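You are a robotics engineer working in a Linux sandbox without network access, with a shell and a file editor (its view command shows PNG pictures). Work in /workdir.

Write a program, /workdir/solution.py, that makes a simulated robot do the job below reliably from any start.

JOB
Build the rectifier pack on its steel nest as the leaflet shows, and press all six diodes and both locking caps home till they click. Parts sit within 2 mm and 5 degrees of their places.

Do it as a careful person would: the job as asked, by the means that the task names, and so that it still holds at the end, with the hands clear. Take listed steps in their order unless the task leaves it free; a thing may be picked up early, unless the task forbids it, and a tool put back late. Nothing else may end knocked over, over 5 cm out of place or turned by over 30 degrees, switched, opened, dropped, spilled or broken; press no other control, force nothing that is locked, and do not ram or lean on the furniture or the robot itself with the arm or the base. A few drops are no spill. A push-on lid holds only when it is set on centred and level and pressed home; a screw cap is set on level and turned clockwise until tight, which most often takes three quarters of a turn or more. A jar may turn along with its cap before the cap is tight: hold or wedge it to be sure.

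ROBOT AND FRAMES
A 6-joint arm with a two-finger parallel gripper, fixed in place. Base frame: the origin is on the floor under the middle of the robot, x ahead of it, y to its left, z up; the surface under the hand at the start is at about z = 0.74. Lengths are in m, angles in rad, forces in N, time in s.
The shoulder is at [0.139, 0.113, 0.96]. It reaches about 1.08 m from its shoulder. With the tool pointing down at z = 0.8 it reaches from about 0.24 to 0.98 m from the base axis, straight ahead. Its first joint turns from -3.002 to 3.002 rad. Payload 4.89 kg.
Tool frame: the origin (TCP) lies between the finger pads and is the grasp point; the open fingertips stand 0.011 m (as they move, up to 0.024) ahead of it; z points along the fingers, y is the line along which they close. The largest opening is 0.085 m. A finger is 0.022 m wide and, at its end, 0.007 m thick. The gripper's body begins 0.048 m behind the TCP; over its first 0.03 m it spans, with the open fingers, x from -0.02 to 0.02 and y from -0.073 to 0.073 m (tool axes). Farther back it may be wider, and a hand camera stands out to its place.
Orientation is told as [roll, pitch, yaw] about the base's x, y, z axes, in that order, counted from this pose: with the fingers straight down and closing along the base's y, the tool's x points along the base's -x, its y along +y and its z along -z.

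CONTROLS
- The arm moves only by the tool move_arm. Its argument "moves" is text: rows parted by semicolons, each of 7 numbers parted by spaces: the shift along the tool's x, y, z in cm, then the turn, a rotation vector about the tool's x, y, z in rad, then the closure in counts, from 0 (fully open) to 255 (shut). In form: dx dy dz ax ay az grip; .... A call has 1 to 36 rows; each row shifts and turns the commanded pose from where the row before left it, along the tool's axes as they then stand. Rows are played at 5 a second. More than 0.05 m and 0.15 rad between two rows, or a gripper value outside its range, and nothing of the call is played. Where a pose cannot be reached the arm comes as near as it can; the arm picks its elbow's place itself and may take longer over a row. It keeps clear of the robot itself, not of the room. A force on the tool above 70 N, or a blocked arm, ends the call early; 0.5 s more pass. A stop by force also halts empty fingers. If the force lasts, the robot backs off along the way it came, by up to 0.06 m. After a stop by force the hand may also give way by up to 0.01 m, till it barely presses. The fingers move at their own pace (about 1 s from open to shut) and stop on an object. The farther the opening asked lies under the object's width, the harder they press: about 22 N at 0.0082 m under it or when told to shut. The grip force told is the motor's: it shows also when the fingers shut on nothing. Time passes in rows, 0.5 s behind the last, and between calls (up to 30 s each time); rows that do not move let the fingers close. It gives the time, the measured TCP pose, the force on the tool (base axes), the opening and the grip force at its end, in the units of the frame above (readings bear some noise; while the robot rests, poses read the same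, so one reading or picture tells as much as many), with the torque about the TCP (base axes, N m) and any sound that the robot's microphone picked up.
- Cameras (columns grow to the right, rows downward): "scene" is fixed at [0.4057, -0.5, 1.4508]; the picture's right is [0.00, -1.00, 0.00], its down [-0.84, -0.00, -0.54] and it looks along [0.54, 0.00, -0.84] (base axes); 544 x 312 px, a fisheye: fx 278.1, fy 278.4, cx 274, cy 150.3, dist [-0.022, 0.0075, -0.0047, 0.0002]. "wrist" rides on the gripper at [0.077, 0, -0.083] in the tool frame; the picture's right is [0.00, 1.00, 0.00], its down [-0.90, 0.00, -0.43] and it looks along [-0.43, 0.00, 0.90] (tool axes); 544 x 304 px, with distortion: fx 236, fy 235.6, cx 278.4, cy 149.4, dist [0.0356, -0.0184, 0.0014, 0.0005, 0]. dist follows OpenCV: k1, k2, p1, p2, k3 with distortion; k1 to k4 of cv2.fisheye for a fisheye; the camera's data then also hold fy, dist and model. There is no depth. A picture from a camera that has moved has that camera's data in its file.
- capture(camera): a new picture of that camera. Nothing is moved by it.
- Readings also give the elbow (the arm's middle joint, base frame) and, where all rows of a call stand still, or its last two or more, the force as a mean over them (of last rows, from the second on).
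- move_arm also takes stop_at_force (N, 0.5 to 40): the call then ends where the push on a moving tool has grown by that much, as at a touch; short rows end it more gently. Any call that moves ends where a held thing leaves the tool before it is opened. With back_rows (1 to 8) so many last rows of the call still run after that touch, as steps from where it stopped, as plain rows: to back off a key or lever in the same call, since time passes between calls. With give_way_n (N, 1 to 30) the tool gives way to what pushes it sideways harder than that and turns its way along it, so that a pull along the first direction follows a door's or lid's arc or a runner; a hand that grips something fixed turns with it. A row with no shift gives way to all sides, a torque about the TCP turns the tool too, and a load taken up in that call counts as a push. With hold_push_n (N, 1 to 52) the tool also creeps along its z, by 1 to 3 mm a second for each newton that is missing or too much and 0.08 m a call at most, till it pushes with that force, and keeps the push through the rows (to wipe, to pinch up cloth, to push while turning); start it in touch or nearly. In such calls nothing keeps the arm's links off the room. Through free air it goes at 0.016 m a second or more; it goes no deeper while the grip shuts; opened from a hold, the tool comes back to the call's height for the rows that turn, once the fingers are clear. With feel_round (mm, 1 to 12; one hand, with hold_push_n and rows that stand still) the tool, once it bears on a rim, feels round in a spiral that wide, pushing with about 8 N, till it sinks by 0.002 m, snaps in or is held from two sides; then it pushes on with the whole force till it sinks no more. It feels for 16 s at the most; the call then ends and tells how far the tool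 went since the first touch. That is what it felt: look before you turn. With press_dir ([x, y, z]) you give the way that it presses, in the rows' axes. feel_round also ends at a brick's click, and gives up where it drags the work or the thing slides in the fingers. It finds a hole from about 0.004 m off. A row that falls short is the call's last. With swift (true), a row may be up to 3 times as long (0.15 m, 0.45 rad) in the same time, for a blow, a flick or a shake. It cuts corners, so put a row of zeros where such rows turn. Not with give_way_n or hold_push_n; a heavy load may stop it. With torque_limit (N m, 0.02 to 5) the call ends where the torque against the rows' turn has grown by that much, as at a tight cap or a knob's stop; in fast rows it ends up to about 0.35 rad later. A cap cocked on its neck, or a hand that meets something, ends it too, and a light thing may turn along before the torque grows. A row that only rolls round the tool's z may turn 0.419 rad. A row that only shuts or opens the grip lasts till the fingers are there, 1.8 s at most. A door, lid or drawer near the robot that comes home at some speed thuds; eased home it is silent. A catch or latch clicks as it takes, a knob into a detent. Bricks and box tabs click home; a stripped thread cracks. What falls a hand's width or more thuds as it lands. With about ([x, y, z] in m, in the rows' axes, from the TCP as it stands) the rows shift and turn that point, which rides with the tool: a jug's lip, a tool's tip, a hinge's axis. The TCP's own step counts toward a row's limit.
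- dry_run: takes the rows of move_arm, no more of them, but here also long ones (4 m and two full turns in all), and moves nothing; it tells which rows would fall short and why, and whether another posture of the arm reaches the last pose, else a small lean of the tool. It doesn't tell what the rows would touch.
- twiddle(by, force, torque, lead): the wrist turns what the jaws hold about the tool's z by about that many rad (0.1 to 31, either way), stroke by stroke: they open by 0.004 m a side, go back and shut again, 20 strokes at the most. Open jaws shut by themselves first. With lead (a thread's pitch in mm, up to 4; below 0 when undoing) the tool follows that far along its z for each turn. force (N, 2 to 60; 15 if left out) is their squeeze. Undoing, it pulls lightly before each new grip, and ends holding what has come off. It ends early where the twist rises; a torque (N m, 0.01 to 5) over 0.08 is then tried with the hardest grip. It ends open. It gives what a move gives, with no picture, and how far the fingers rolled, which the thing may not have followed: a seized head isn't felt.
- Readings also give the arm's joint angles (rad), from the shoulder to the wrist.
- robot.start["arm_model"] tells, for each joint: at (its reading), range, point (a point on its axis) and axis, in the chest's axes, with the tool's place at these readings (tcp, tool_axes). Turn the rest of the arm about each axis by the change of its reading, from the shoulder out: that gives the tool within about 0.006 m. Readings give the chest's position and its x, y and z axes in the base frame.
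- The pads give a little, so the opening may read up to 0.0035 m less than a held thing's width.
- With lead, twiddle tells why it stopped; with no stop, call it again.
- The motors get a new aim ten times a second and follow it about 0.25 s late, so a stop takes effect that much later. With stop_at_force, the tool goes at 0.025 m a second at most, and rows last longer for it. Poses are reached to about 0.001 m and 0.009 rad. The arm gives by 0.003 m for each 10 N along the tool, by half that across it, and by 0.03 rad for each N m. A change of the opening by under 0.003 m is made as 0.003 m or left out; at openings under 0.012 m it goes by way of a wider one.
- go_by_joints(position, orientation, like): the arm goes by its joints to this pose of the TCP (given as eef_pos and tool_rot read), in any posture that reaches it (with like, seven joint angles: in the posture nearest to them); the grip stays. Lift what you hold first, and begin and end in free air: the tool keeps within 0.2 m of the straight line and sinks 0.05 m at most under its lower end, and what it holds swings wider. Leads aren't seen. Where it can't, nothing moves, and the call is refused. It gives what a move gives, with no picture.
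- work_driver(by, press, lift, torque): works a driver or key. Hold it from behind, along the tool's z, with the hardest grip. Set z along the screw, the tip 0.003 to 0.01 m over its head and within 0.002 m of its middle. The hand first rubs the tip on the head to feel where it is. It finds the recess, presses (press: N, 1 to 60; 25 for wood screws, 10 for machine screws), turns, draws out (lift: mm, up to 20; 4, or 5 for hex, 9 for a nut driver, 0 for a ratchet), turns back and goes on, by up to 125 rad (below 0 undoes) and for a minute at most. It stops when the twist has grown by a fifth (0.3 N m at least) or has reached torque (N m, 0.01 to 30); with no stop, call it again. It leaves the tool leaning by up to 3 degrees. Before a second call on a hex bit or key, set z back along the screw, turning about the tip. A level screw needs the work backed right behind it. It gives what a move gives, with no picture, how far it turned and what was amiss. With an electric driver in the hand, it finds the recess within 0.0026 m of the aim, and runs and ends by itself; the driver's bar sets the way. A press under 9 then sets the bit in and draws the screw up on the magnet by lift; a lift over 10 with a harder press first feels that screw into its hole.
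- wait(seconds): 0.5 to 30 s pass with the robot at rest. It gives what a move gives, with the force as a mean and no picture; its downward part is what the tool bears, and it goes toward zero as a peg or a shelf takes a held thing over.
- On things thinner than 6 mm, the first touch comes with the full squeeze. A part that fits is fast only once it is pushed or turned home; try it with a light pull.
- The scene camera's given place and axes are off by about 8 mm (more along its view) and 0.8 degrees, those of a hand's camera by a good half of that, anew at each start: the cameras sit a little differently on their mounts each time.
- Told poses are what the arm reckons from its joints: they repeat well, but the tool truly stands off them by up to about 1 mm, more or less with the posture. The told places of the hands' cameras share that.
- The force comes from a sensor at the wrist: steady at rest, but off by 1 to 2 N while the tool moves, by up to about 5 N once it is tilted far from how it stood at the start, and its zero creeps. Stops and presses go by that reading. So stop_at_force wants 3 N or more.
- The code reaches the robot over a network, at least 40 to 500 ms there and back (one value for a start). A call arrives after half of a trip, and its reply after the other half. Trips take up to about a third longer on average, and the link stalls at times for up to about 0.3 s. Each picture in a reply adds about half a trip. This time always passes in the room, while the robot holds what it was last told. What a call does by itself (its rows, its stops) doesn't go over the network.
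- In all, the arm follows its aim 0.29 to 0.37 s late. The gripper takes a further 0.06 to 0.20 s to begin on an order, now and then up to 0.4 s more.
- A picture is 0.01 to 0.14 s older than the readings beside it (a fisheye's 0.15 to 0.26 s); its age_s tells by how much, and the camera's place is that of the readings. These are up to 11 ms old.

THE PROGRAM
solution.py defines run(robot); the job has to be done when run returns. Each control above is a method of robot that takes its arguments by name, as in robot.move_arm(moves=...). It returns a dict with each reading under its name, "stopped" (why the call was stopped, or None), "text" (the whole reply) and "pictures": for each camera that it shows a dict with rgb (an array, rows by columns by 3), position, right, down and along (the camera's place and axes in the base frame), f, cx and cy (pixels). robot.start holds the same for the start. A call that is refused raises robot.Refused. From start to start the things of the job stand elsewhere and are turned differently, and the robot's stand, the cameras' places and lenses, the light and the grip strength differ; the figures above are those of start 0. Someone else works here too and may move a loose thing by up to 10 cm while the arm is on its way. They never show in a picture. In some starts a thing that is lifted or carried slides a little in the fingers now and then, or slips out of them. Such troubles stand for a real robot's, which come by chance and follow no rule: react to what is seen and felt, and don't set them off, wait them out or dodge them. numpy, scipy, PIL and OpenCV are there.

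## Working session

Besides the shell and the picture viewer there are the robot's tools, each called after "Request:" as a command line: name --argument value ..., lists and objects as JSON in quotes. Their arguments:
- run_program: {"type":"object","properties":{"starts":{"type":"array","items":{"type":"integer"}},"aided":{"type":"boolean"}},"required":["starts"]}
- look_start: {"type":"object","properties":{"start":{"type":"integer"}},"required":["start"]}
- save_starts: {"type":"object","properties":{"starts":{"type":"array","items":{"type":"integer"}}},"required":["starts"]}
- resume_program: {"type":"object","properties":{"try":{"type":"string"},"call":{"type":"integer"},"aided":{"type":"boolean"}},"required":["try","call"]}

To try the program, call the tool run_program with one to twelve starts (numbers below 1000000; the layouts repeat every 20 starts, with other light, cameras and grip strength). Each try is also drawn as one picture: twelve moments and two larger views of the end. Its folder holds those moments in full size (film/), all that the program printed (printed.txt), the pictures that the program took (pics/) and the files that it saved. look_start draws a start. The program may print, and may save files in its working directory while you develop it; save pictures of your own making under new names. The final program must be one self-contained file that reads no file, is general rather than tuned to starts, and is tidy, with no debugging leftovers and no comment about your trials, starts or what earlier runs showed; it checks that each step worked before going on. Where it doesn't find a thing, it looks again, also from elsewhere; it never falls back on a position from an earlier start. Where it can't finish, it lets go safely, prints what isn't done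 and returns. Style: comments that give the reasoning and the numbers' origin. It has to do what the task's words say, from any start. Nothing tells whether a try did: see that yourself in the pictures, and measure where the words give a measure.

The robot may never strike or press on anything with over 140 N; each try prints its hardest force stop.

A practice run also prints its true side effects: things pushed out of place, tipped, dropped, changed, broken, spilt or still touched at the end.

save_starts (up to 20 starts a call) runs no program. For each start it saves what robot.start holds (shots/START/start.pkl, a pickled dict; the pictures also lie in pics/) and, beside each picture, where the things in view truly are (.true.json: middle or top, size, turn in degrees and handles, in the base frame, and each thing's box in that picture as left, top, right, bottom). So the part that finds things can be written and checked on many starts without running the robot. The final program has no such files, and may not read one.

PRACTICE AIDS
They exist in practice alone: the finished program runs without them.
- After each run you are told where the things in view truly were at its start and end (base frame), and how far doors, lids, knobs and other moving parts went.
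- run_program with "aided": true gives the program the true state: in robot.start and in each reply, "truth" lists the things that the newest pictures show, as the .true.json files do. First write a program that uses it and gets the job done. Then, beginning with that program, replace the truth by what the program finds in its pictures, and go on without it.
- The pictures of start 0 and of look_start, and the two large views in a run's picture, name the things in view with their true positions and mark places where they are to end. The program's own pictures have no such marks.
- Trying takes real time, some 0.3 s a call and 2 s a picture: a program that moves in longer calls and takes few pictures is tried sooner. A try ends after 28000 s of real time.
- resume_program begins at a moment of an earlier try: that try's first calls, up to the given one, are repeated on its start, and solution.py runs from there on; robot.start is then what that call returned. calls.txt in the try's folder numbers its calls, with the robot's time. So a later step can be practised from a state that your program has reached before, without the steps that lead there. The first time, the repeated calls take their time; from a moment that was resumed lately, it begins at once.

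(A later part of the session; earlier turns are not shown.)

```bash
cd /workdir && ls && cat build.sh && cat src/10_base.py src/20_shapes.py
```

```text
__pycache__
ba.py
ba8.pkl
build.sh
core.py
dev
edges.py
geo.py
lib0.py
mont.py
pics
runs
sheet.py
shots
solution.py
src
start0
v
#!/bin/bash
cd /workdir; cat src/*.py > core.py; cat core.py "$@" > solution.py; python3 -m py_compile solution.py
"""Builds the rectifier pack on its steel nest, guided by the wrist camera.

The leaflet's order: large heat sink on the nest's pins, three black diodes in its
pockets, lead frame and small heat sink on its posts, three red diodes in the small
sink's pockets, two locking caps on the posts.

Poses are 4x4 matrices, lengths in m. Each part is a small wire model whose edges are
fitted to pictures. All pins, posts and diodes have a lead-in of 1.3 mm or more, which
takes up the arm's own 0.7 mm.
"""
import cv2
import numpy as np
from scipy import ndimage
from scipy.spatial.transform import Rotation

MM = 1e-3
DEG = np.pi / 180
UP = np.array([0.0, 0.0, 1.0])
BENCH_Z = 0.74  # as told; the nest's measured height replaces it


class Trouble(Exception):
    """A step went wrong in a way that a new look and a new attempt may mend."""


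def rot(vector):
    return Rotation.from_rotvec(vector).as_matrix()


def rotvec(matrix):
    return Rotation.from_matrix(matrix).as_rotvec()


def pose(position=(0, 0, 0), axes=np.eye(3)):
    T = np.eye(4)
    T[:3, :3], T[:3, 3] = axes, position
    return T


def flat(position, yaw=0.0):
    return pose(position, rot(UP * yaw))


def inv(T):
    return pose(-T[:3, :3].T @ T[:3, 3], T[:3, :3].T)


def apply(T, points):
    return np.asarray(points) @ T[:3, :3].T + T[:3, 3]


def shifted(T, shift):
    return pose(T[:3, 3] + shift, T[:3, :3])


def raised(T, height):
    return shifted(T, UP * height)


def nudged(T, step):
    """T shifted by step[:3] and turned about its own origin by step[3:], in the outer axes."""
    return pose(T[:3, 3] + step[:3], rot(step[3:]) @ T[:3, :3])


def offset(T, origin):
    """The step that nudges origin to T."""
    return np.r_[T[:3, 3] - origin[:3, 3], rotvec(T[:3, :3] @ origin[:3, :3].T)]


def polar(radius, angle, z=0.0):
    return np.stack(np.broadcast_arrays(radius * np.cos(angle), radius * np.sin(angle), z), -1)


def heading(vector):
    return np.arctan2(vector[1], vector[0])


def wrap(angle):
    return (angle + np.pi) % (2 * np.pi) - np.pi


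def unit(vectors):
    return vectors / (np.linalg.norm(vectors, axis=-1, keepdims=True) + 1e-12)


def apart(a, b):
    """Distance in plan view."""
    return float(np.hypot(a[0] - b[0], a[1] - b[1]))


def spaced(first, last, count):
    return first + (last - first) * (np.arange(count) + 0.5) / count


def lattice(*axes):
    return np.stack(np.meshgrid(*axes, indexing="ij"), -1).reshape(-1, len(axes)).astype(float)


def disc(radius):
    return cv2.getStructuringElement(cv2.MORPH_ELLIPSE, (2 * int(radius) + 1,) * 2)


# ---------------------------------------------------------------- the parts' shapes

class Shape:
    """Edges to look for in pictures, and the solids that hide them or stand in the way.

    Sizes are given in mm and kept in m. An edge point carries its direction and the
    normals of the two faces that meet there: it shows if either faces the camera.
    """

    def __init__(self, name):
        self.name = name
        self.edges = np.zeros((0, 12))
        self.flanks = np.zeros((0, 5))  # point on the axis, radius, slope: outlines of round things
        self.boxes = np.zeros((0, 7))  # middle, yaw, half sizes
        self.drums = np.zeros((0, 5))  # x, y, foot, top, radius
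        self.ring = None  # inner radius, outer radius, half angle, thickness

    def edge(self, points, along, face_a, face_b):
        self.edges = np.vstack([self.edges, np.hstack(np.broadcast_arrays(points * MM, along, face_a, face_b))])

    def line(self, a, b, face_a, face_b, count):
        a, b = np.array(a, float), np.array(b, float)
        self.edge(a + (b - a) * spaced(0, 1, count)[:, None], unit(b - a), face_a, face_b)

    def arc(self, centre, radius, z, half, count, face_a=(0, 1), face_b=(0, 1)):
        """Faces are given as (outward, upward)."""
        a = spaced(-half, half, count)
        self.edge(centre + polar(radius, a, z), polar(1, a + np.pi / 2),
                  polar(face_a[0], a, face_a[1]), polar(face_b[0], a, face_b[1]))

    def plate(self, inner, outer, half, thick):
        """A ring sector about the origin, its middle on the x axis."""
        self.ring = (inner * MM, outer * MM, half, thick * MM)
        for radius, out, count in ((inner, -1, 50), (outer, 1, 90)):
            self.arc(0, radius, thick, half, count, (0, 1), (out, 0))
            self.arc(0, radius, 0, half, count // 2, (out, 0), (out, 0))
        for side in (-1, 1):
            a, face = side * half, polar(1, side * (half + np.pi / 2))
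            self.line(polar(inner, a, thick), polar(outer, a, thick), UP, face, 14)
            self.line(polar(inner, a), polar(outer, a), face, face, 7)

    def fin(self, angle, inner, outer, width, foot, top, outlined=False):
        half = np.array([outer - inner, width, top - foot]) / 2 * MM
        self.boxes = np.vstack([self.boxes, [*polar((inner + outer) / 2, angle, (foot + top) / 2) * MM, angle, *half]])
        if outlined:
            across = polar(width / 2, angle + np.pi / 2)
            root, end = polar(inner, angle, top), polar(outer, angle, top)
            self.line(root + across, end + across, UP, UP, 3)
            self.line(root - across, end - across, UP, UP, 3)
            self.line(end - across, end + across, UP, UP, 2)

    def turned(self, centre, profile, rims, count=16, along=5):
        """A round thing from its (radius, z) profile; rims lists the corners that show as circles."""
        profile = np.array(profile, float)
        step = np.diff(profile, axis=0)
        faces = unit(np.c_[step[:, 1], -step[:, 0]])
        for i in rims:
            self.arc(centre, *profile[i], np.pi, count, faces[max(i - 1, 0)], faces[min(i, len(faces) - 1)])
        for (radius, z), (grow, rise) in zip(profile, step):
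            if rise > 2:
                for t in spaced(0, 1, along):
                    flank = [*(centre + UP * (z + t * rise)) * MM, (radius + t * grow) * MM, grow / rise]
                    self.flanks = np.vstack([self.flanks, flank])
                drum = np.array([*centre[:2], z, z + rise, min(radius, radius + grow)]) * MM
                self.drums = np.vstack([self.drums, drum])

    def seen_from(self, eye):
        """Points and directions of the edges that show from eye (in the shape's frame)."""
        sight = unit(eye - self.edges[:, :3])
        facing = np.maximum((sight * self.edges[:, 6:9]).sum(1), (sight * self.edges[:, 9:]).sum(1)) > 0.15
        points, along = [self.edges[facing, :3]], [self.edges[facing, 3:6]]
        sight = eye - self.flanks[:, :3]
        reach = np.hypot(sight[:, 0], sight[:, 1]) + 1e-9
        cosine = (self.flanks[:, 3] + self.flanks[:, 4] * sight[:, 2]) / reach
        ok = (abs(cosine) < 0.9) & (reach > 0.25 * abs(sight[:, 2]))
        for side in (-1, 1):
            a = np.arctan2(sight[ok, 1], sight[ok, 0]) + side * np.arccos(cosine[ok])
            points.append(self.flanks[ok, :3] + polar(self.flanks[ok, 3], a))
            along.append(polar(self.flanks[ok, 4], a, 1.0))
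        points, along = np.vstack(points), np.vstack(along)
        shown = ~self.hides(points, eye)
        return points[shown], along[shown]

    def on_ring(self, points, grow=0.0):
        inner, outer, half, _ = self.ring
        radius = np.hypot(points[..., 0], points[..., 1])
        beyond = (abs(np.arctan2(points[..., 1], points[..., 0])) - half) * radius
        return (radius > inner - grow) & (radius < outer + grow) & (beyond < grow)

    def hides(self, points, eye, grow=-0.2 * MM):
        """Which of the points the shape's solids, grown by so much, hide from eye."""
        ray = unit(eye - points) + 1e-12
        start = points + ray * 0.6 * MM
        hidden = np.zeros(len(points), bool)
        for box in self.boxes:
            axes = rot(UP * box[3])
            origin, way = (start - box[:3]) @ axes, ray @ axes
            a, b = (-box[4:] - grow - origin) / way, (box[4:] + grow - origin) / way
            hidden |= np.maximum(np.minimum(a, b).max(1), 0) < np.maximum(a, b).min(1)
        for x, y, foot, top, radius in self.drums:
            a, b = (foot - start[:, 2]) / ray[:, 2], (top - start[:, 2]) / ray[:, 2]
            enter, leave = np.maximum(np.minimum(a, b), 0), np.maximum(a, b)
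            origin, way = start[:, :2] - [x, y], ray[:, :2]
            nearest = np.clip(-(origin * way).sum(1) / (way ** 2).sum(1), enter, leave)
            hidden |= (leave > enter) & (np.linalg.norm(origin + way * nearest[:, None], axis=1) < radius + grow)
        if self.ring:
            for z in np.linspace(0, self.ring[3], 3):
                t = (z - start[:, 2]) / ray[:, 2]
                hidden |= (t > 0) & self.on_ring(start + ray * t[:, None], grow)
        return hidden

    def height(self, points, grow=0.0):
        """Top of the upright shape over points of its plan view; -inf beside it."""
        top = np.full(points.shape[:-1], -np.inf)
        if self.ring:
            top[self.on_ring(points, grow)] = self.ring[3]
        for box in self.boxes:
            local = abs((points - box[:3]) @ rot(UP * box[3]))
            inside = (local[..., 0] < box[4] + grow) & (local[..., 1] < box[5] + grow)
            top[inside] = np.maximum(top[inside], box[2] + box[6])
        for x, y, _, high, radius in self.drums:
            inside = np.hypot(points[..., 0] - x, points[..., 1] - y) < radius + grow
            top[inside] = np.maximum(top[inside], high)
        return top


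# All sizes below are measured from close pictures of the parts, to about 0.2 mm.
POSTS = polar(36.0, np.array([-98, 98]) * DEG)
POCKET_ANGLES = np.array([0, -55, 55]) * DEG
LARGE_HOLES = polar(54.0, np.array([-85, 85]) * DEG)
NEST_TOP = 16 * MM


def make_nest():
    """Origin on the bench under the arc's centre; the arc goes over the wider side, +x."""
    nest = Shape("steel nest")
    x = LARGE_HOLES[0, 0]
    front, back, side = x - 42.9, x + 73.9, 87.4
    corners = np.array([[front, -side, 0], [back, -side, 0], [back, side, 0], [front, side, 0]])
    for a, b in zip(corners, np.roll(corners, -1, 0)):
        along = unit(b - a)
        a, b, face = a + 4 * along, b - 4 * along, np.cross(along, UP)
        nest.line(a + 15.4 * UP, b + 15.4 * UP, UP, face, 40)
        nest.line(a, b, face, face, 16)
    nest.boxes = np.array([[(front + back) / 2, 0, 8, 0, (back - front) / 2, side, 8]]) * MM
    for pin in LARGE_HOLES:
        nest.turned(pin, [(3, 16), (3, 24), (1.5, 28), (0, 28)], [2], along=3)
    for corner in corners:  # bolt heads
        x, y = corner[:2] - 10 * np.sign(corner[:2])
        nest.drums = np.vstack([nest.drums, np.array([x, y, 16, 21.5, 6.5]) * MM])
    return nest


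def make_large():
    sink = Shape("large heat sink")
    sink.plate(27, 65, 112 * DEG, 6)
    for hole, post in zip(LARGE_HOLES, POSTS):
        sink.arc(hole, 3.2, 6, np.pi, 16)
        sink.turned(post, [(2.9, 6), (2.9, 25.5), (1.5, 28), (0, 28)], [2], 8, 6)
    for angle in POCKET_ANGLES:
        sink.arc(polar(52, angle), 6.5, 6, np.pi, 24)
    for angle in (*np.linspace(12, 43, 7), 67, 76, 94, 99.3, 104.6, 110):
        for side in (-1, 1):
            sink.fin(side * angle * DEG, 56, 65, 1.7, 6, 14)
    return sink


def make_frame():
    frame = Shape("lead frame")
    frame.plate(27, 43, 111 * DEG, 8)
    for hole in POSTS:
        frame.arc(hole, 3.3, 8, np.pi, 16)
    for angle in POCKET_ANGLES + 12 * DEG:  # copper tabs
        frame.fin(angle, 43.5, 49.3, 4, 6, 7.2, outlined=True)
    return frame


def make_small():
    sink = Shape("small heat sink")
    sink.plate(19, 43, 111 * DEG, 6)
    for hole in POSTS:
        sink.arc(hole, 3.3, 6, np.pi, 16)
    for angle in POCKET_ANGLES:
        sink.arc(polar(29, angle), 6.5, 6, np.pi, 24)
    for angle in (21, 25.3, 29.7, 34, 73.3, 76.6, 80):
        for side in (-1, 1):
            sink.fin(side * angle * DEG, 26, 42, 1.5, 6, 14)
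    return sink


def make_diode(colour):
    """Origin under the copper base; then the coloured body, then the lead."""
    diode = Shape(colour + " diode")
    diode.turned(np.zeros(3), [(0, 0), (5.1, 0), (6.3, 1.2), (6.3, 7), (5.45, 7), (5.45, 13), (0.6, 13), (0.6, 19)],
                 [2, 3, 5], 32)
    diode.flanks = diode.flanks[diode.flanks[:, 3] > MM]  # the lead is thinner than the blur
    return diode


def make_cap():
    cap = Shape("locking cap")
    cap.turned(np.zeros(3), [(7, 0), (7, 10.5), (5.5, 12), (0, 12)], [0, 1], 32, 6)
    return cap


NEST, LARGE, FRAME, SMALL = make_nest(), make_large(), make_frame(), make_small()
BLACK, RED, CAP = make_diode("black"), make_diode("red"), make_cap()
```

```bash
cd /workdir && cat src/30_arm.py src/40_vision.py
```

```text
# ---------------------------------------------------------------- the arm

FINGERS_DOWN = np.diag([-1.0, 1.0, -1.0])
OPENING = 85 * MM
CAMERA_MOUNT = np.array([0.077, 0.0, -0.083])  # as told, in the tool frame
PAD_HALF, PAD_THICK = 11 * MM, 7 * MM


def tip_ahead(gap):
    """How far the fingertips stand ahead of the TCP: they swing on 57 mm links."""
    return np.sqrt((57.15 * MM) ** 2 - (gap / 2 - 5.5 * MM) ** 2) - 32.85 * MM


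def hand_axes(yaw, pitch=0.0):
    """Tool axes; at pitch 0 the fingers point down and the camera looks toward yaw.

    A positive pitch leans the wrist toward yaw and lifts the camera away from the bench.
    """
    return rot(UP * yaw) @ rot([0, pitch, 0]) @ FINGERS_DOWN


def tips_at(point, axes, gap):
    """The tool pose that has the point midway between the fingertips."""
    return pose(point - axes[:, 2] * tip_ahead(gap), axes)


def lean_and_yaw(axes):
    """Splits tool axes into a turn about the vertical and, after it, a lean."""
    across = np.cross(-UP, axes[:, 2])
    lean = unit(across) * np.arctan2(np.linalg.norm(across), -axes[2, 2])
    return lean, heading(-(rot(-lean) @ axes)[:, 0])


class Arm:
    """Turns poses into move_arm rows.

    Rows add to the commanded pose, which the arm follows only to 0.7 mm and which is
    never told. So it is reckoned here (aim) and drawn gently toward the readings.
    """

    def __init__(self, robot):
        self.robot = robot
        self.reading = robot.start
        self.sounds = ""
        self.closure = 0
        self.biases = []
        self.note_bias(robot.start["pictures"]["wrist"])
        self.aim = self.pose
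        model = robot.start["arm_model"]
        point, axis = np.array(model["point"]), np.array(model["axis"])
        self.base = point[0] + robot.start["chest position"]
        self.wrist_side = (point[5] - point[0]) @ axis[1]
        self.forearm_side = (point[4] - point[0]) @ axis[1]
        self.upper_arm = np.linalg.norm(np.cross(point[3] - point[1], axis[1]))
        self.forearm = np.linalg.norm(np.cross(point[4] - point[3], axis[1]))
        self.wrist_link = np.linalg.norm(np.cross(point[6] - point[5], axis[6]))
        self.tool_length = (np.array(model["tcp"]) - point[5]) @ axis[6]
        self.roll_range = model["range"][6][1]

    def note_bias(self, picture):
        """The TCP's readings and the camera's told places differ by a fixed shift; the latter count."""
        told = apply(pose(self.reading["eef_pos"], self.axes), CAMERA_MOUNT)
        self.biases.append(picture["position"] - told)

    @property
    def axes(self):
        return Rotation.from_euler("xyz", self.reading["tool_rot"]).as_matrix() @ FINGERS_DOWN

    @property
    def pose(self):
        return pose(self.reading["eef_pos"] + np.median(self.biases[-9:], 0), self.axes)

    @property
    def gap(self):
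        return self.reading["finger_gap"]

    @property
    def tips(self):
        return apply(self.pose, UP * tip_ahead(self.gap))

    @property
    def force(self):
        return np.array(self.reading["wrist_force"])

    def swing(self, T):
        """The first joint's angle for a tool pose."""
        wrist = T[:3, 3] - self.tool_length * T[:3, 2] - self.base
        return heading(wrist) - np.arcsin(min(1.0, self.wrist_side / np.hypot(*wrist[:2])))

    def links(self, T):
        """Elbow, forearm's end and the two wrist joints for a tool pose; None if out of reach."""
        swing = self.swing(T)
        out, side = polar(1, swing), polar(1, swing + np.pi / 2)
        link = np.cross(T[:3, 2], side)
        wrist = T[:3, 3] - self.tool_length * T[:3, 2]
        bend = wrist - self.wrist_link * unit(link)
        end = bend - side * (self.wrist_side - self.forearm_side)
        x, z = (end - self.base) @ out, end[2] - self.base[2]
        span = np.hypot(x, z)
        roll = np.arctan2(unit(link) @ T[:3, 1], -unit(link) @ T[:3, 0])
        if not 0.22 < span < self.upper_arm + self.forearm - 0.004:
            return None
        if np.linalg.norm(link) < 0.3 or abs(roll) > self.roll_range - 0.01:
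            return None
        rise = np.arctan2(z, x) + np.arccos(
            (self.upper_arm ** 2 + span ** 2 - self.forearm ** 2) / (2 * self.upper_arm * span))
        elbow = self.base + side * self.forearm_side + self.upper_arm * (out * np.cos(rise) + UP * np.sin(rise))
        return elbow, end, bend, wrist

    def between(self, start, goal, step, turn):
        """Poses along a straight way; the yaw goes the way round that the last joint allows."""
        (lean0, yaw0), (lean1, yaw1) = lean_and_yaw(start[:3, :3]), lean_and_yaw(goal[:3, :3])
        swing0, swing1 = self.swing(start), self.swing(goal)
        spin = wrap(yaw1 - swing1) - wrap(yaw0 - swing0) + wrap(swing1 - swing0)
        shift = goal[:3, 3] - start[:3, 3]
        count = int(max(np.linalg.norm(shift) / step, np.hypot(spin, np.linalg.norm(lean1 - lean0)) / turn) + 0.999)
        return [pose(start[:3, 3] + t * shift, rot(lean0 + t * (lean1 - lean0)) @ hand_axes(yaw0 + t * spin))
                for t in np.linspace(0, 1, max(count, 1) + 1)[1:]]

    def play(self, poses, **options):
        """Sends the poses as rows; returns why the arm stopped early, or None."""
        for first in range(0, len(poses), 36):
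            rows, last = [], self.aim
            for T in poses[first:first + 36]:
                step = inv(last) @ T
                numbers = (*step[:3, 3] * 100, *rotvec(step[:3, :3]))
                rows.append(" ".join(f"{n:.5f}" for n in numbers) + f" {self.closure}")
                last = T
            self.reading = self.robot.move_arm(moves=";".join(rows), **options)
            self.aim = last
            self.sounds += str(self.reading["text"]).lower()
            stopped = self.reading["stopped"]
            if stopped and "row's line" in stopped:  # the command is cut back along the way only
                way = unit(last[:3, 3] - poses[first][:3, 3])
                self.aim = shifted(last, way * (way @ (self.pose[:3, 3] - last[:3, 3])))
            elif stopped:
                self.aim = self.pose
            if stopped:
                return stopped
        return None

    def move(self, *goals, step=0.04, turn=0.14):
        """A move through free air."""
        poses = [self.aim]
        for goal in goals:
            poses += self.between(poses[-1], goal, step, turn)
        stopped = self.play(poses[1:] + poses[-1:])
        if stopped:
            raise Trouble(stopped)
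        error = offset(self.pose, self.aim)
        if np.linalg.norm(error[:3]) > 5 * MM:
            self.aim = self.pose
            raise Trouble("the arm fell short of a pose")
        self.aim = nudged(self.aim, error * (1.0 if np.linalg.norm(error[:3]) > 1.5 * MM else 0.3))

    def feel(self, shift, force, step=MM):
        """A slow straight move that ends at a touch; returns whether it touched."""
        count = int(np.linalg.norm(shift) / step) + 1
        stopped = self.play([shifted(self.aim, shift * (i + 1) / count) for i in range(count)], stop_at_force=force)
        if stopped and "as much as was asked" not in stopped:
            raise Trouble(stopped)
        return bool(stopped)

    def open_to(self, gap):
        closure = int(np.clip(round(255 * (1 - gap / OPENING)), 0, 255))
        if closure != self.closure:
            self.closure = closure
            self.play([self.aim] * 2)


# ---------------------------------------------------------------- pictures

# Log ratios green/red and green/blue of the bench's mat under white light.
MAT_TINT = np.array([0.235, 0.145])
CAMERA_AXES = np.array([[0, -0.9026, -0.4305], [1, 0, 0], [0, -0.4305, 0.9026]])  # as told


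def tint_of(rgb):
    log = np.log(rgb + 4)
    return log[..., 1:2] - log[..., ::2]


class Camera:
    """The wrist camera: its colour balance and how it truly sits on its mount."""

    def __init__(self, arm):
        self.arm = arm
        self.correction = np.eye(4)
        self.gains = np.ones(3, np.float32)

    def balance(self, picture):
        """The mat's own colour is known, so its tint in a picture gives the colour cast."""
        tint = tint_of(picture.soft)[picture.mat & picture.open]
        if len(tint) > 2000:
            red, blue = np.exp(np.median(tint, 0) - MAT_TINT)
            self.gains = self.gains * np.array([red, 1, blue], np.float32)

    def take(self):
        data = self.arm.robot.capture(camera="wrist")["pictures"]["wrist"]
        self.arm.note_bias(data)
        return Picture(self, data, self.arm.gap)


class Picture:
    def __init__(self, camera, data, gap):
        self.camera, self.data, self.gap = camera, data, gap
        axes = Rotation.from_matrix(np.c_[data["right"], data["down"], data["along"]]).as_matrix()
        self.told = pose(data["position"], axes)
        self.tool = self.told @ inv(pose(CAMERA_MOUNT, CAMERA_AXES))
        rgb = data["rgb"].astype(np.float32) * camera.gains
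        self.sharp = cv2.GaussianBlur(rgb, (0, 0), 0.6)
        self.soft = cv2.GaussianBlur(rgb, (0, 0), 1.0)
        tint = tint_of(self.soft)
        # Greenness is 0.19 on the mat in any light, 0.1 or less on floor, walls and parts.
        self.green = tint.mean(2) - 0.5 * np.maximum(abs(tint[..., 0] - tint[..., 1] - 0.09) - 0.2, 0)
        self.mat = self.green > 0.125
        self.open = self.beside_fingers()

    @property
    def eye(self):
        return self.told @ self.camera.correction

    def project(self, points):
        local = apply(inv(self.eye), points)
        x, y = np.moveaxis(np.clip(local[..., :2] / np.maximum(local[..., 2:], 1e-3), -1.5, 1.5), -1, 0)
        k1, k2, p1, p2, k3 = self.data["dist"]
        r = x * x + y * y
        gain = 1 + r * (k1 + r * (k2 + r * k3))
        u = x * gain + 2 * p1 * x * y + p2 * (r + 2 * x * x)
        v = y * gain + p1 * (r + 2 * y * y) + 2 * p2 * x * y
        return np.stack([u * self.data["f"] + self.data["cx"], v * self.data["fy"] + self.data["cy"]], -1)

    def ground(self, pixel, z):
        """The point at height z that a pixel shows."""
        d = self.data
        matrix = np.array([[d["f"], 0, d["cx"]], [0, d["fy"], d["cy"]], [0, 0, 1.0]])
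        x, y = cv2.undistortPoints(np.array([[pixel]], float), matrix, np.array(d["dist"], float))[0, 0]
        ray = self.eye[:3, :3] @ [x, y, 1]
        return self.eye[:3, 3] + ray * (z - self.eye[2, 3]) / min(ray[2], -1e-3)

    def beside_fingers(self):
        """Pixels that the gripper leaves free: pad, finger and linkage as three blocks a side."""
        free = np.ones(self.mat.shape, np.uint8)
        half, tip = self.gap / 2 / MM, tip_ahead(self.gap) / MM
        blocks = (lattice([-11, 11], [half, half + 7], [tip, tip - 45]),
                  lattice([-8, 8], [half, half + 15], [tip - 15, tip - 60]),
                  np.vstack([lattice([-16, 16], [half - 2, half + 36], [tip - 44]),
                             lattice([-20, 20], [0, 75], [-60])]))
        for block in blocks:
            for side in (-1, 1):
                pixels = self.project(apply(self.tool, block * [MM, side * MM, MM]))
                cv2.fillConvexPoly(free, cv2.convexHull(np.round(pixels).astype(np.int32)), 0)
        calibrated = not np.allclose(self.camera.correction, np.eye(4))
        return cv2.erode(free, disc(2 if calibrated else 18), borderValue=0 if calibrated else 1).astype(bool)

    def sample(self, image, pixels):
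        pixels = pixels.astype(np.float32)
        return cv2.remap(image.astype(np.float32), pixels[..., 0], pixels[..., 1], cv2.INTER_LINEAR)

    def shows(self, pixels):
        return self.sample(self.open, pixels if pixels.ndim == 3 else pixels[None]).reshape(pixels.shape[:-1]) > 0.99

    def edge_points(self, shape, T, others=()):
        """The shape's visible edge points with their pixels and the normals there."""
        eye = self.eye[:3, 3]
        points, along = shape.seen_from(apply(inv(T), eye))
        points, along = apply(T, points), along @ T[:3, :3].T
        pixels = self.project(points)
        keep = self.shows(pixels)
        for other, place in others:
            keep &= ~other.hides(apply(inv(place), points), apply(inv(place), eye), 0.7 * MM)
        points, along, pixels = points[keep], along[keep], pixels[keep]
        tangent = unit(self.project(points + along * 0.1 * MM) - pixels)
        return points, pixels, np.c_[-tangent[:, 1], tangent[:, 0]]

    def contrast(self, pixels, normals, reach):
        """Colour gradient along each normal, every quarter pixel out to reach."""
        steps = np.arange(-reach - 0.5, reach + 0.51, 0.25)
        profile = 0
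        for aside in (-0.8, 0, 0.8):
            line = (pixels + aside * normals[:, ::-1] * [-1, 1])[:, None] + steps[:, None] * normals[:, None]
            line = line.astype(np.float32)
            profile = profile + cv2.remap(self.sharp, line[..., 0], line[..., 1], cv2.INTER_CUBIC) / 3
        return steps[2:-2], np.linalg.norm(profile[:, 4:] - profile[:, :-4], axis=2)

    def pull(self, points, normals):
        """How far each edge moves across itself, in pixels, per m that its point moves."""
        local = apply(inv(self.eye), points)
        across = np.c_[normals, -(normals * local[:, :2]).sum(1) / local[:, 2]]
        return (across * self.data["f"] / local[:, 2:]) @ self.eye[:3, :3].T

    def match(self, shape, T, reach, others=()):
        """Finds the nearest strong edge for each edge point: points, pulls, misses (px), weights."""
        points, pixels, normals = self.edge_points(shape, T, others)
        if len(points) < 5:
            return np.zeros((1, 3)), np.zeros((1, 3)), np.full(1, 9.0), np.zeros(1)
        steps, slope = self.contrast(pixels, normals, reach)
        peak = (slope[:, 1:-1] >= slope[:, 2:]) & (slope[:, 1:-1] > slope[:, :-2])
        score = peak * slope[:, 1:-1] * np.exp(-0.5 * (steps[1:-1] / (0.6 * reach)) ** 2)
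        row, best = np.arange(len(points)), score.argmax(1) + 1
        a, b, c = slope[row, best - 1], slope[row, best], slope[row, best + 1]
        found = score.max(1) > 0
        miss = np.where(found, steps[best] + 0.125 * (a - c) / np.minimum(a - 2 * b + c, -1e-6), reach)
        weight = found * np.clip((b - 2) / 14, 0, 1) / (1 + (miss / (0.25 * reach)) ** 2)
        return points, self.pull(points, normals), miss, weight

    def agreement(self, shape, T, others=()):
        """0 to 1: how much of the shape's edges the picture shows, right where they should be."""
        return float(self.match(shape, T, 2.0, others)[3].mean())


EDGE_NOISE = 0.5  # px; wider than the scatter of one point, since neighbours err alike


def fit(shape, T, pictures, spread, reaches=(4, 2.5, 1.5), others=(), axes=np.eye(3)):
    """Refines a pose on the edges in the pictures.

    spread tells how far T may be off, as three shifts and three turns in the given axes.
    """
    basis = np.kron(np.eye(2), axes) * np.array(spread, float)
    prior, amount = T, np.zeros(6)
    for reach in np.repeat(reaches, 2):
        normal, right = np.eye(6), -amount
        for picture in pictures:
            points, pull, miss, weight = picture.match(shape, T, reach, others)
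            J = np.c_[pull, np.cross(points - T[:3, 3], pull)] @ basis / EDGE_NOISE
            normal = normal + J.T @ (J * weight[:, None])
            right = right + J.T @ (weight * miss / EDGE_NOISE)
        amount = amount + np.linalg.solve(normal, right)
        T = nudged(prior, basis @ amount)
    return T


def best_shift(shape, T, picture, shifts, others=()):
    """Of T moved by each of the shifts (rows of 3 or 6), the one with most edge under its lines."""
    points, pixels, normals = picture.edge_points(shape, T, others)
    if len(points) < 5:
        return T
    shifts = np.pad(shifts, ((0, 0), (0, 6 - shifts.shape[1])))
    pull = picture.pull(points, normals)
    moves = np.c_[pull, np.cross(points - T[:3, 3], pull)] @ shifts.T
    steps, slope = picture.contrast(pixels, normals, np.ceil(min(abs(moves).max() + 1, 40)))
    slope = slope / (slope + 15)  # so that a few glints do not outvote the rest
    index = np.clip(np.round((moves - steps[0]) * 4).astype(int), 0, len(steps) - 1)
    return nudged(T, shifts[np.take_along_axis(slope, index, 1).sum(0).argmax()])


class PlanView:
    """A grid of square cells on a level plane, along the axes of a frame."""

    def __init__(self, frame, xs, ys, cell):
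        self.frame, self.cell, self.corner = frame, cell, np.array([xs[0], ys[0]])
        self.x, self.y = np.arange(*xs, cell), np.arange(*ys, cell)
        self.shape = (len(self.x), len(self.y))
        self.points = apply(frame, lattice(self.x, self.y, [0])).reshape(*self.shape, 3)

    def index(self, points):
        cells = np.round((apply(inv(self.frame), points)[..., :2] - self.corner) / self.cell).astype(int)
        return tuple(np.moveaxis(np.clip(cells, 0, np.array(self.shape) - 1), -1, 0))

    def draw(self, picture, image):
        """The image as it lies on the plane, and which cells it covers."""
        pixels = picture.project(self.points)
        steep = unit(picture.eye[:3, 3] - self.points)[..., 2] > 0.45
        return picture.sample(image, pixels), picture.shows(pixels) & steep


def search_outline(plan, votes, inside, yaws):
    """Slides and turns an outline over a plan of votes (+1 like the thing, -1 like the mat).

    inside(points, grow) tells the outline. Returns the best score (1 is perfect) and pose.
    """
    radius = int(0.125 / plan.cell)
    cells = np.arange(-radius, radius + 1) * plan.cell
    points = lattice(cells, cells, [0]).reshape(len(cells), len(cells), 3)
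    best = (-1.0, None)
    for yaw in yaws:
        local = points @ rot(UP * yaw)
        body = inside(local, 0.0)
        margin = inside(local, 12 * MM) & ~inside(local, 4 * MM)
        mask = (body / body.sum() - margin / margin.sum()).astype(np.float32) / 2
        score = cv2.filter2D(votes.astype(np.float32), -1, mask, borderType=cv2.BORDER_CONSTANT)
        cell = np.unravel_index(score.argmax(), score.shape)
        if score[cell] > best[0]:
            best = (float(score[cell]), pose(plan.points[cell], plan.frame[:3, :3] @ rot(UP * yaw)))
    return best
```

```bash
cd /workdir && cat dev/survey.py && ls runs v shots/0 shots/0/pics
```

```text
import pickle
def run(robot):
    arm=Arm(robot); cam=Camera(arm); rec=[]
    def take(tag):
        p=cam.take(); rec.append((tag,p.data,p.gap)); pickle.dump(rec,open('rec.pkl','wb')); return p
    p=Picture(cam,robot.start['pictures']['wrist'],arm.gap); rec.append(('start',p.data,p.gap)); cam.balance(p)
    plan=PlanView(flat([0,0,BENCH_Z+0.008]),(-1.2,1.2),(-1.2,1.2),0.005)
    mat=np.zeros(plan.shape,bool)
    m,seen=plan.draw(p,p.mat); mat|=cv2.morphologyEx(((m>0.5)&seen).astype(np.uint8),cv2.MORPH_OPEN,disc(3))>0
    c=plan.points[mat].mean(0); a=heading(c); r=np.clip(np.hypot(*c[:2])-0.15,0.4,0.6)
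    arm.open_to(0.002)
    arm.move(pose([*arm.aim[:2,3],1.12],arm.aim[:3,:3]),pose(polar(r,a,1.12),hand_axes(a)))
    p=take('look'); cam.balance(p)
    for k in range(2):
        m,seen=plan.draw(p,p.mat); d,_=plan.draw(p,(~p.mat)&(p.soft.max(2)<1.0*np.median(p.soft[...,1][p.mat])))
        votes=(d-m)*seen
        box=NEST.boxes[0]
        sc,T=search_outline(plan,votes,lambda q,g:(abs(q[...,0])<box[4]+g)&(abs(q[...,1])<box[5]+g),np.arange(0,180,5)*DEG)
        if T[:3,0]@T[:3,3]<0: T=T@flat([0,0,0],np.pi)
        print('nest',sc,T[:3,3],heading(T[:3,0]))
        yaw=heading(T[:3,0]); N=flat([*T[:2,3],BENCH_Z],yaw)
        def view(x,y,dist,dyaw,pitch):
            ax=hand_axes(yaw+dyaw*DEG,pitch*DEG); eye=apply(N,[x,y,0.01])-ax@CAMERA_AXES[:,2]*dist
            return pose(eye-ax@CAMERA_MOUNT,ax)
        if k==0: arm.move(view(0.02,0,0.46,0,15)); p=take('over')
    for y in (0.25,-0.12):
        arm.move(view(0,y,0.36,0,25)); take('scan')
    for v in ((0,0,0.2,0,25),(0,0,0.2,-90,15),(0,0,0.19,0,-15),(0,0,0.2,90,15),(-0.01,0,0.155,0,0)):
        arm.move(view(*v)); take('cal')
    print(np.round(np.array(arm.biases)*1000,2), arm.links(arm.pose), arm.reading['elbow'],arm.reading['joint angles'],arm.swing(arm.pose))
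runs:
002_start1
003_start12
004_start8
005_start8
006_start8
007_start0
007_start1
007_start15

shots/0:
pics
start.pkl

shots/0/pics:
000_scene.json
000_scene.png
000_scene.true.json
000_wrist.json
000_wrist.png
000_wrist.true.json

v:
a.png
b.png
c.png
d.png
l0.png
l1.png
l2.png
l3.png
l4.png
l5.png
l6.png
l7.png
l8.png
sheet0.png
sheet1.png
sheet2.png
sheet3.png
```

```bash
cd /workdir && cat mont.py sheet.py && cat shots/0/pics/000_wrist.true.json | head -c 2500; ls runs/007_start0 runs/007_start0/pics; cat runs/007_start0/printed.txt
```

```text
import pickle,cv2,numpy as np,sys
def mont(run,names,crop,sc,cols,out,gain=1.0):
    ims=[]
    for n in names:
        r=pickle.load(open(f'{run}/{n}.pkl','rb'))
        im=r['pictures']['wrist']['rgb'][:,:,::-1]
        im=np.clip(im*gain,0,255).astype(np.uint8)
        x0,y0,x1,y1=crop
        ims.append(cv2.resize(im[y0:y1,x0:x1],None,fx=sc,fy=sc,interpolation=cv2.INTER_CUBIC))
    while len(ims)%cols: ims.append(ims[0]*0)
    cv2.imwrite(out,np.vstack([np.hstack(ims[i:i+cols]) for i in range(0,len(ims),cols)]))
import pickle,numpy as np,cv2,json
for g in range(4):
    rows=[]
    for s in range(g*5,g*5+5):
        d=pickle.load(open(f'shots/{s}/start.pkl','rb'))
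        ims=[]
        for c in ('scene','wrist'):
            im=d['pictures'][c]['rgb'][:,:,::-1].copy()
            print(s,c,im.shape,np.round(d['pictures'][c]['position'],3),np.round(d['pictures'][c]['along'],2),d['pictures'][c]['f'],d['pictures'][c].get('model'),d['pictures'][c].get('dist'))
            im=cv2.resize(im,(544,312))
            cv2.putText(im,str(s),(5,25),0,0.9,(0,255,255),2)
            ims.append(im)
        print('   ',d['eef_pos'],d['tool_rot'],d['joint angles'],d['chest position'], d['chest axes'][0],list(d['pictures']))
        rows.append(np.hstack(ims))
    cv2.imwrite(f'v/sheet{g}.png',np.vstack(rows))
{"time_s": 0.0, "things": [{"name": "large heat sink", "centre": [0.531, -0.284, 0.754], "size": [0.13, 0.089, 0.028], "yaw": -166.0, "tilt": 0, "foot_top_z": [0.74, 0.768], "box": [176, 28, 247, 117]}, {"name": "lead frame", "centre": [0.703, -0.299, 0.744], "size": [0.089, 0.064, 0.008], "yaw": -153.0, "tilt": 0, "foot_top_z": [0.74, 0.748], "box": [193, 145, 238, 190]}, {"name": "small heat sink", "centre": [0.749, -0.397, 0.747], "size": [0.086, 0.058, 0.014], "yaw": -146.0, "tilt": 0, "foot_top_z": [0.74, 0.754], "box": [146, 169, 191, 205]}, {"name": "black diode", "centre": [0.477, -0.53, 0.746], "size": [0.013, 0.013, 0.019], "yaw": 153.0, "tilt": 90, "foot_top_z": [0.74, 0.753], "box": [29, 34, 42, 48]}, {"name": "black diode", "centre": [0.44, -0.414, 0.746], "size": [0.013, 0.013, 0.019], "yaw": -168.0, "tilt": 90, "foot_top_z": [0.74, 0.753], "box": [101, 2, 114, 19]}, {"name": "black diode", "centre": [0.355, -0.628, 0.746], "size": [0.013, 0.013, 0.019], "yaw": 86.0, "tilt": 90, "foot_top_z": [0.74, 0.753]}, {"name": "red diode", "centre": [0.664, -0.53, 0.746], "size": [0.013, 0.013, 0.019], "yaw": 90.0, "tilt": 90, "foot_top_z":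 [0.74, 0.753], "box": [73, 150, 86, 158]}, {"name": "red diode", "centre": [0.348, -0.485, 0.746], "size": [0.013, 0.013, 0.019], "yaw": -35.0, "tilt": 90, "foot_top_z": [0.74, 0.753]}, {"name": "locking cap", "centre": [0.555, -0.544, 0.746], "size": [0.014, 0.014, 0.012], "yaw": 0.0, "tilt": 0, "foot_top_z": [0.74, 0.752], "box": [40, 88, 54, 98]}, {"name": "regulator carton", "centre": [0.702, -0.128, 0.75], "size": [0.085, 0.052, 0.02], "yaw": -49.0, "tilt": 0, "foot_top_z": [0.74, 0.76], "box": [277, 147, 330, 196]}, {"name": "bearing carton", "centre": [0.783, -0.21, 0.748], "size": [0.046, 0.046, 0.017], "yaw": -130.0, "tilt": 0, "foot_top_z": [0.74, 0.757], "box": [245, 191, 277, 222]}, {"name": "brown mailer right inner wall", "centre": [0.81, -0.085, 0.741], "handles": [[0.791, -0.104, 0.741]], "moves": "turns", "axis": [-0.71, 0.71, 0.0], "pivot": [0.834, -0.061, 0.741], "now": 0.0, "shut_open": [90.0, 0.0], "box": [292, 190, 351, 237]}, {"name": "brown mailer right wall top", "centre": [0.836, -0.059, 0.741], "moves": "turns", "axis": [-0.71, 0.71, 0.0], "pivot": [0.838, -0.056, 0.741], "now": 0.0, "shut_open": [90.0, 0.0], "box": [312, 208, 353, 238]}]}runs/007_start0:
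calls.txt
film
film.png
pics
printed.txt
rec.pkl
solution.py

runs/007_start0/pics:
000_scene.json
000_scene.png
000_wrist.json
000_wrist.png
003_wrist.json
003_wrist.png
006_wrist.json
006_wrist.png
008_wrist.json
008_wrist.png
011_wrist.json
011_wrist.png
013_wrist.json
013_wrist.png
016_wrist.json
016_wrist.png
018_wrist.json
018_wrist.png
021_wrist.json
021_wrist.png
023_wrist.json
023_wrist.png
nest 0.8803870677947998 [ 0.55  -0.445  0.748] -0.7853981633974486
nest 0.8420317769050598 [ 0.545 -0.44   0.748] -0.7853981633974486
[[ 1.18 -1.51  0.72]
 [ 1.22 -1.11  0.78]
 [ 0.74 -1.44  0.79]
 [ 1.01 -1.42  0.48]
 [ 1.17 -1.36  0.68]
 [ 1.33 -1.41  0.58]
 [ 1.   -1.35  0.79]
 [ 1.13 -1.18  0.88]
 [ 0.87 -1.03  0.8 ]
 [ 0.82 -1.37  0.9 ]] (array([ 0.21037977, -0.1945146 ,  1.30646231]), array([ 0.38424058, -0.43318459,  1.04869207]), array([ 0.48688501, -0.35841254,  1.04869207]), array([ 0.54579362, -0.4392802 ,  1.04875354])) [0.2099, -0.1941, 1.3071] [-0.942, 0.614, 0.0, 1.679, 2.293, 1.574, -0.155] -0.9412259306834913
```

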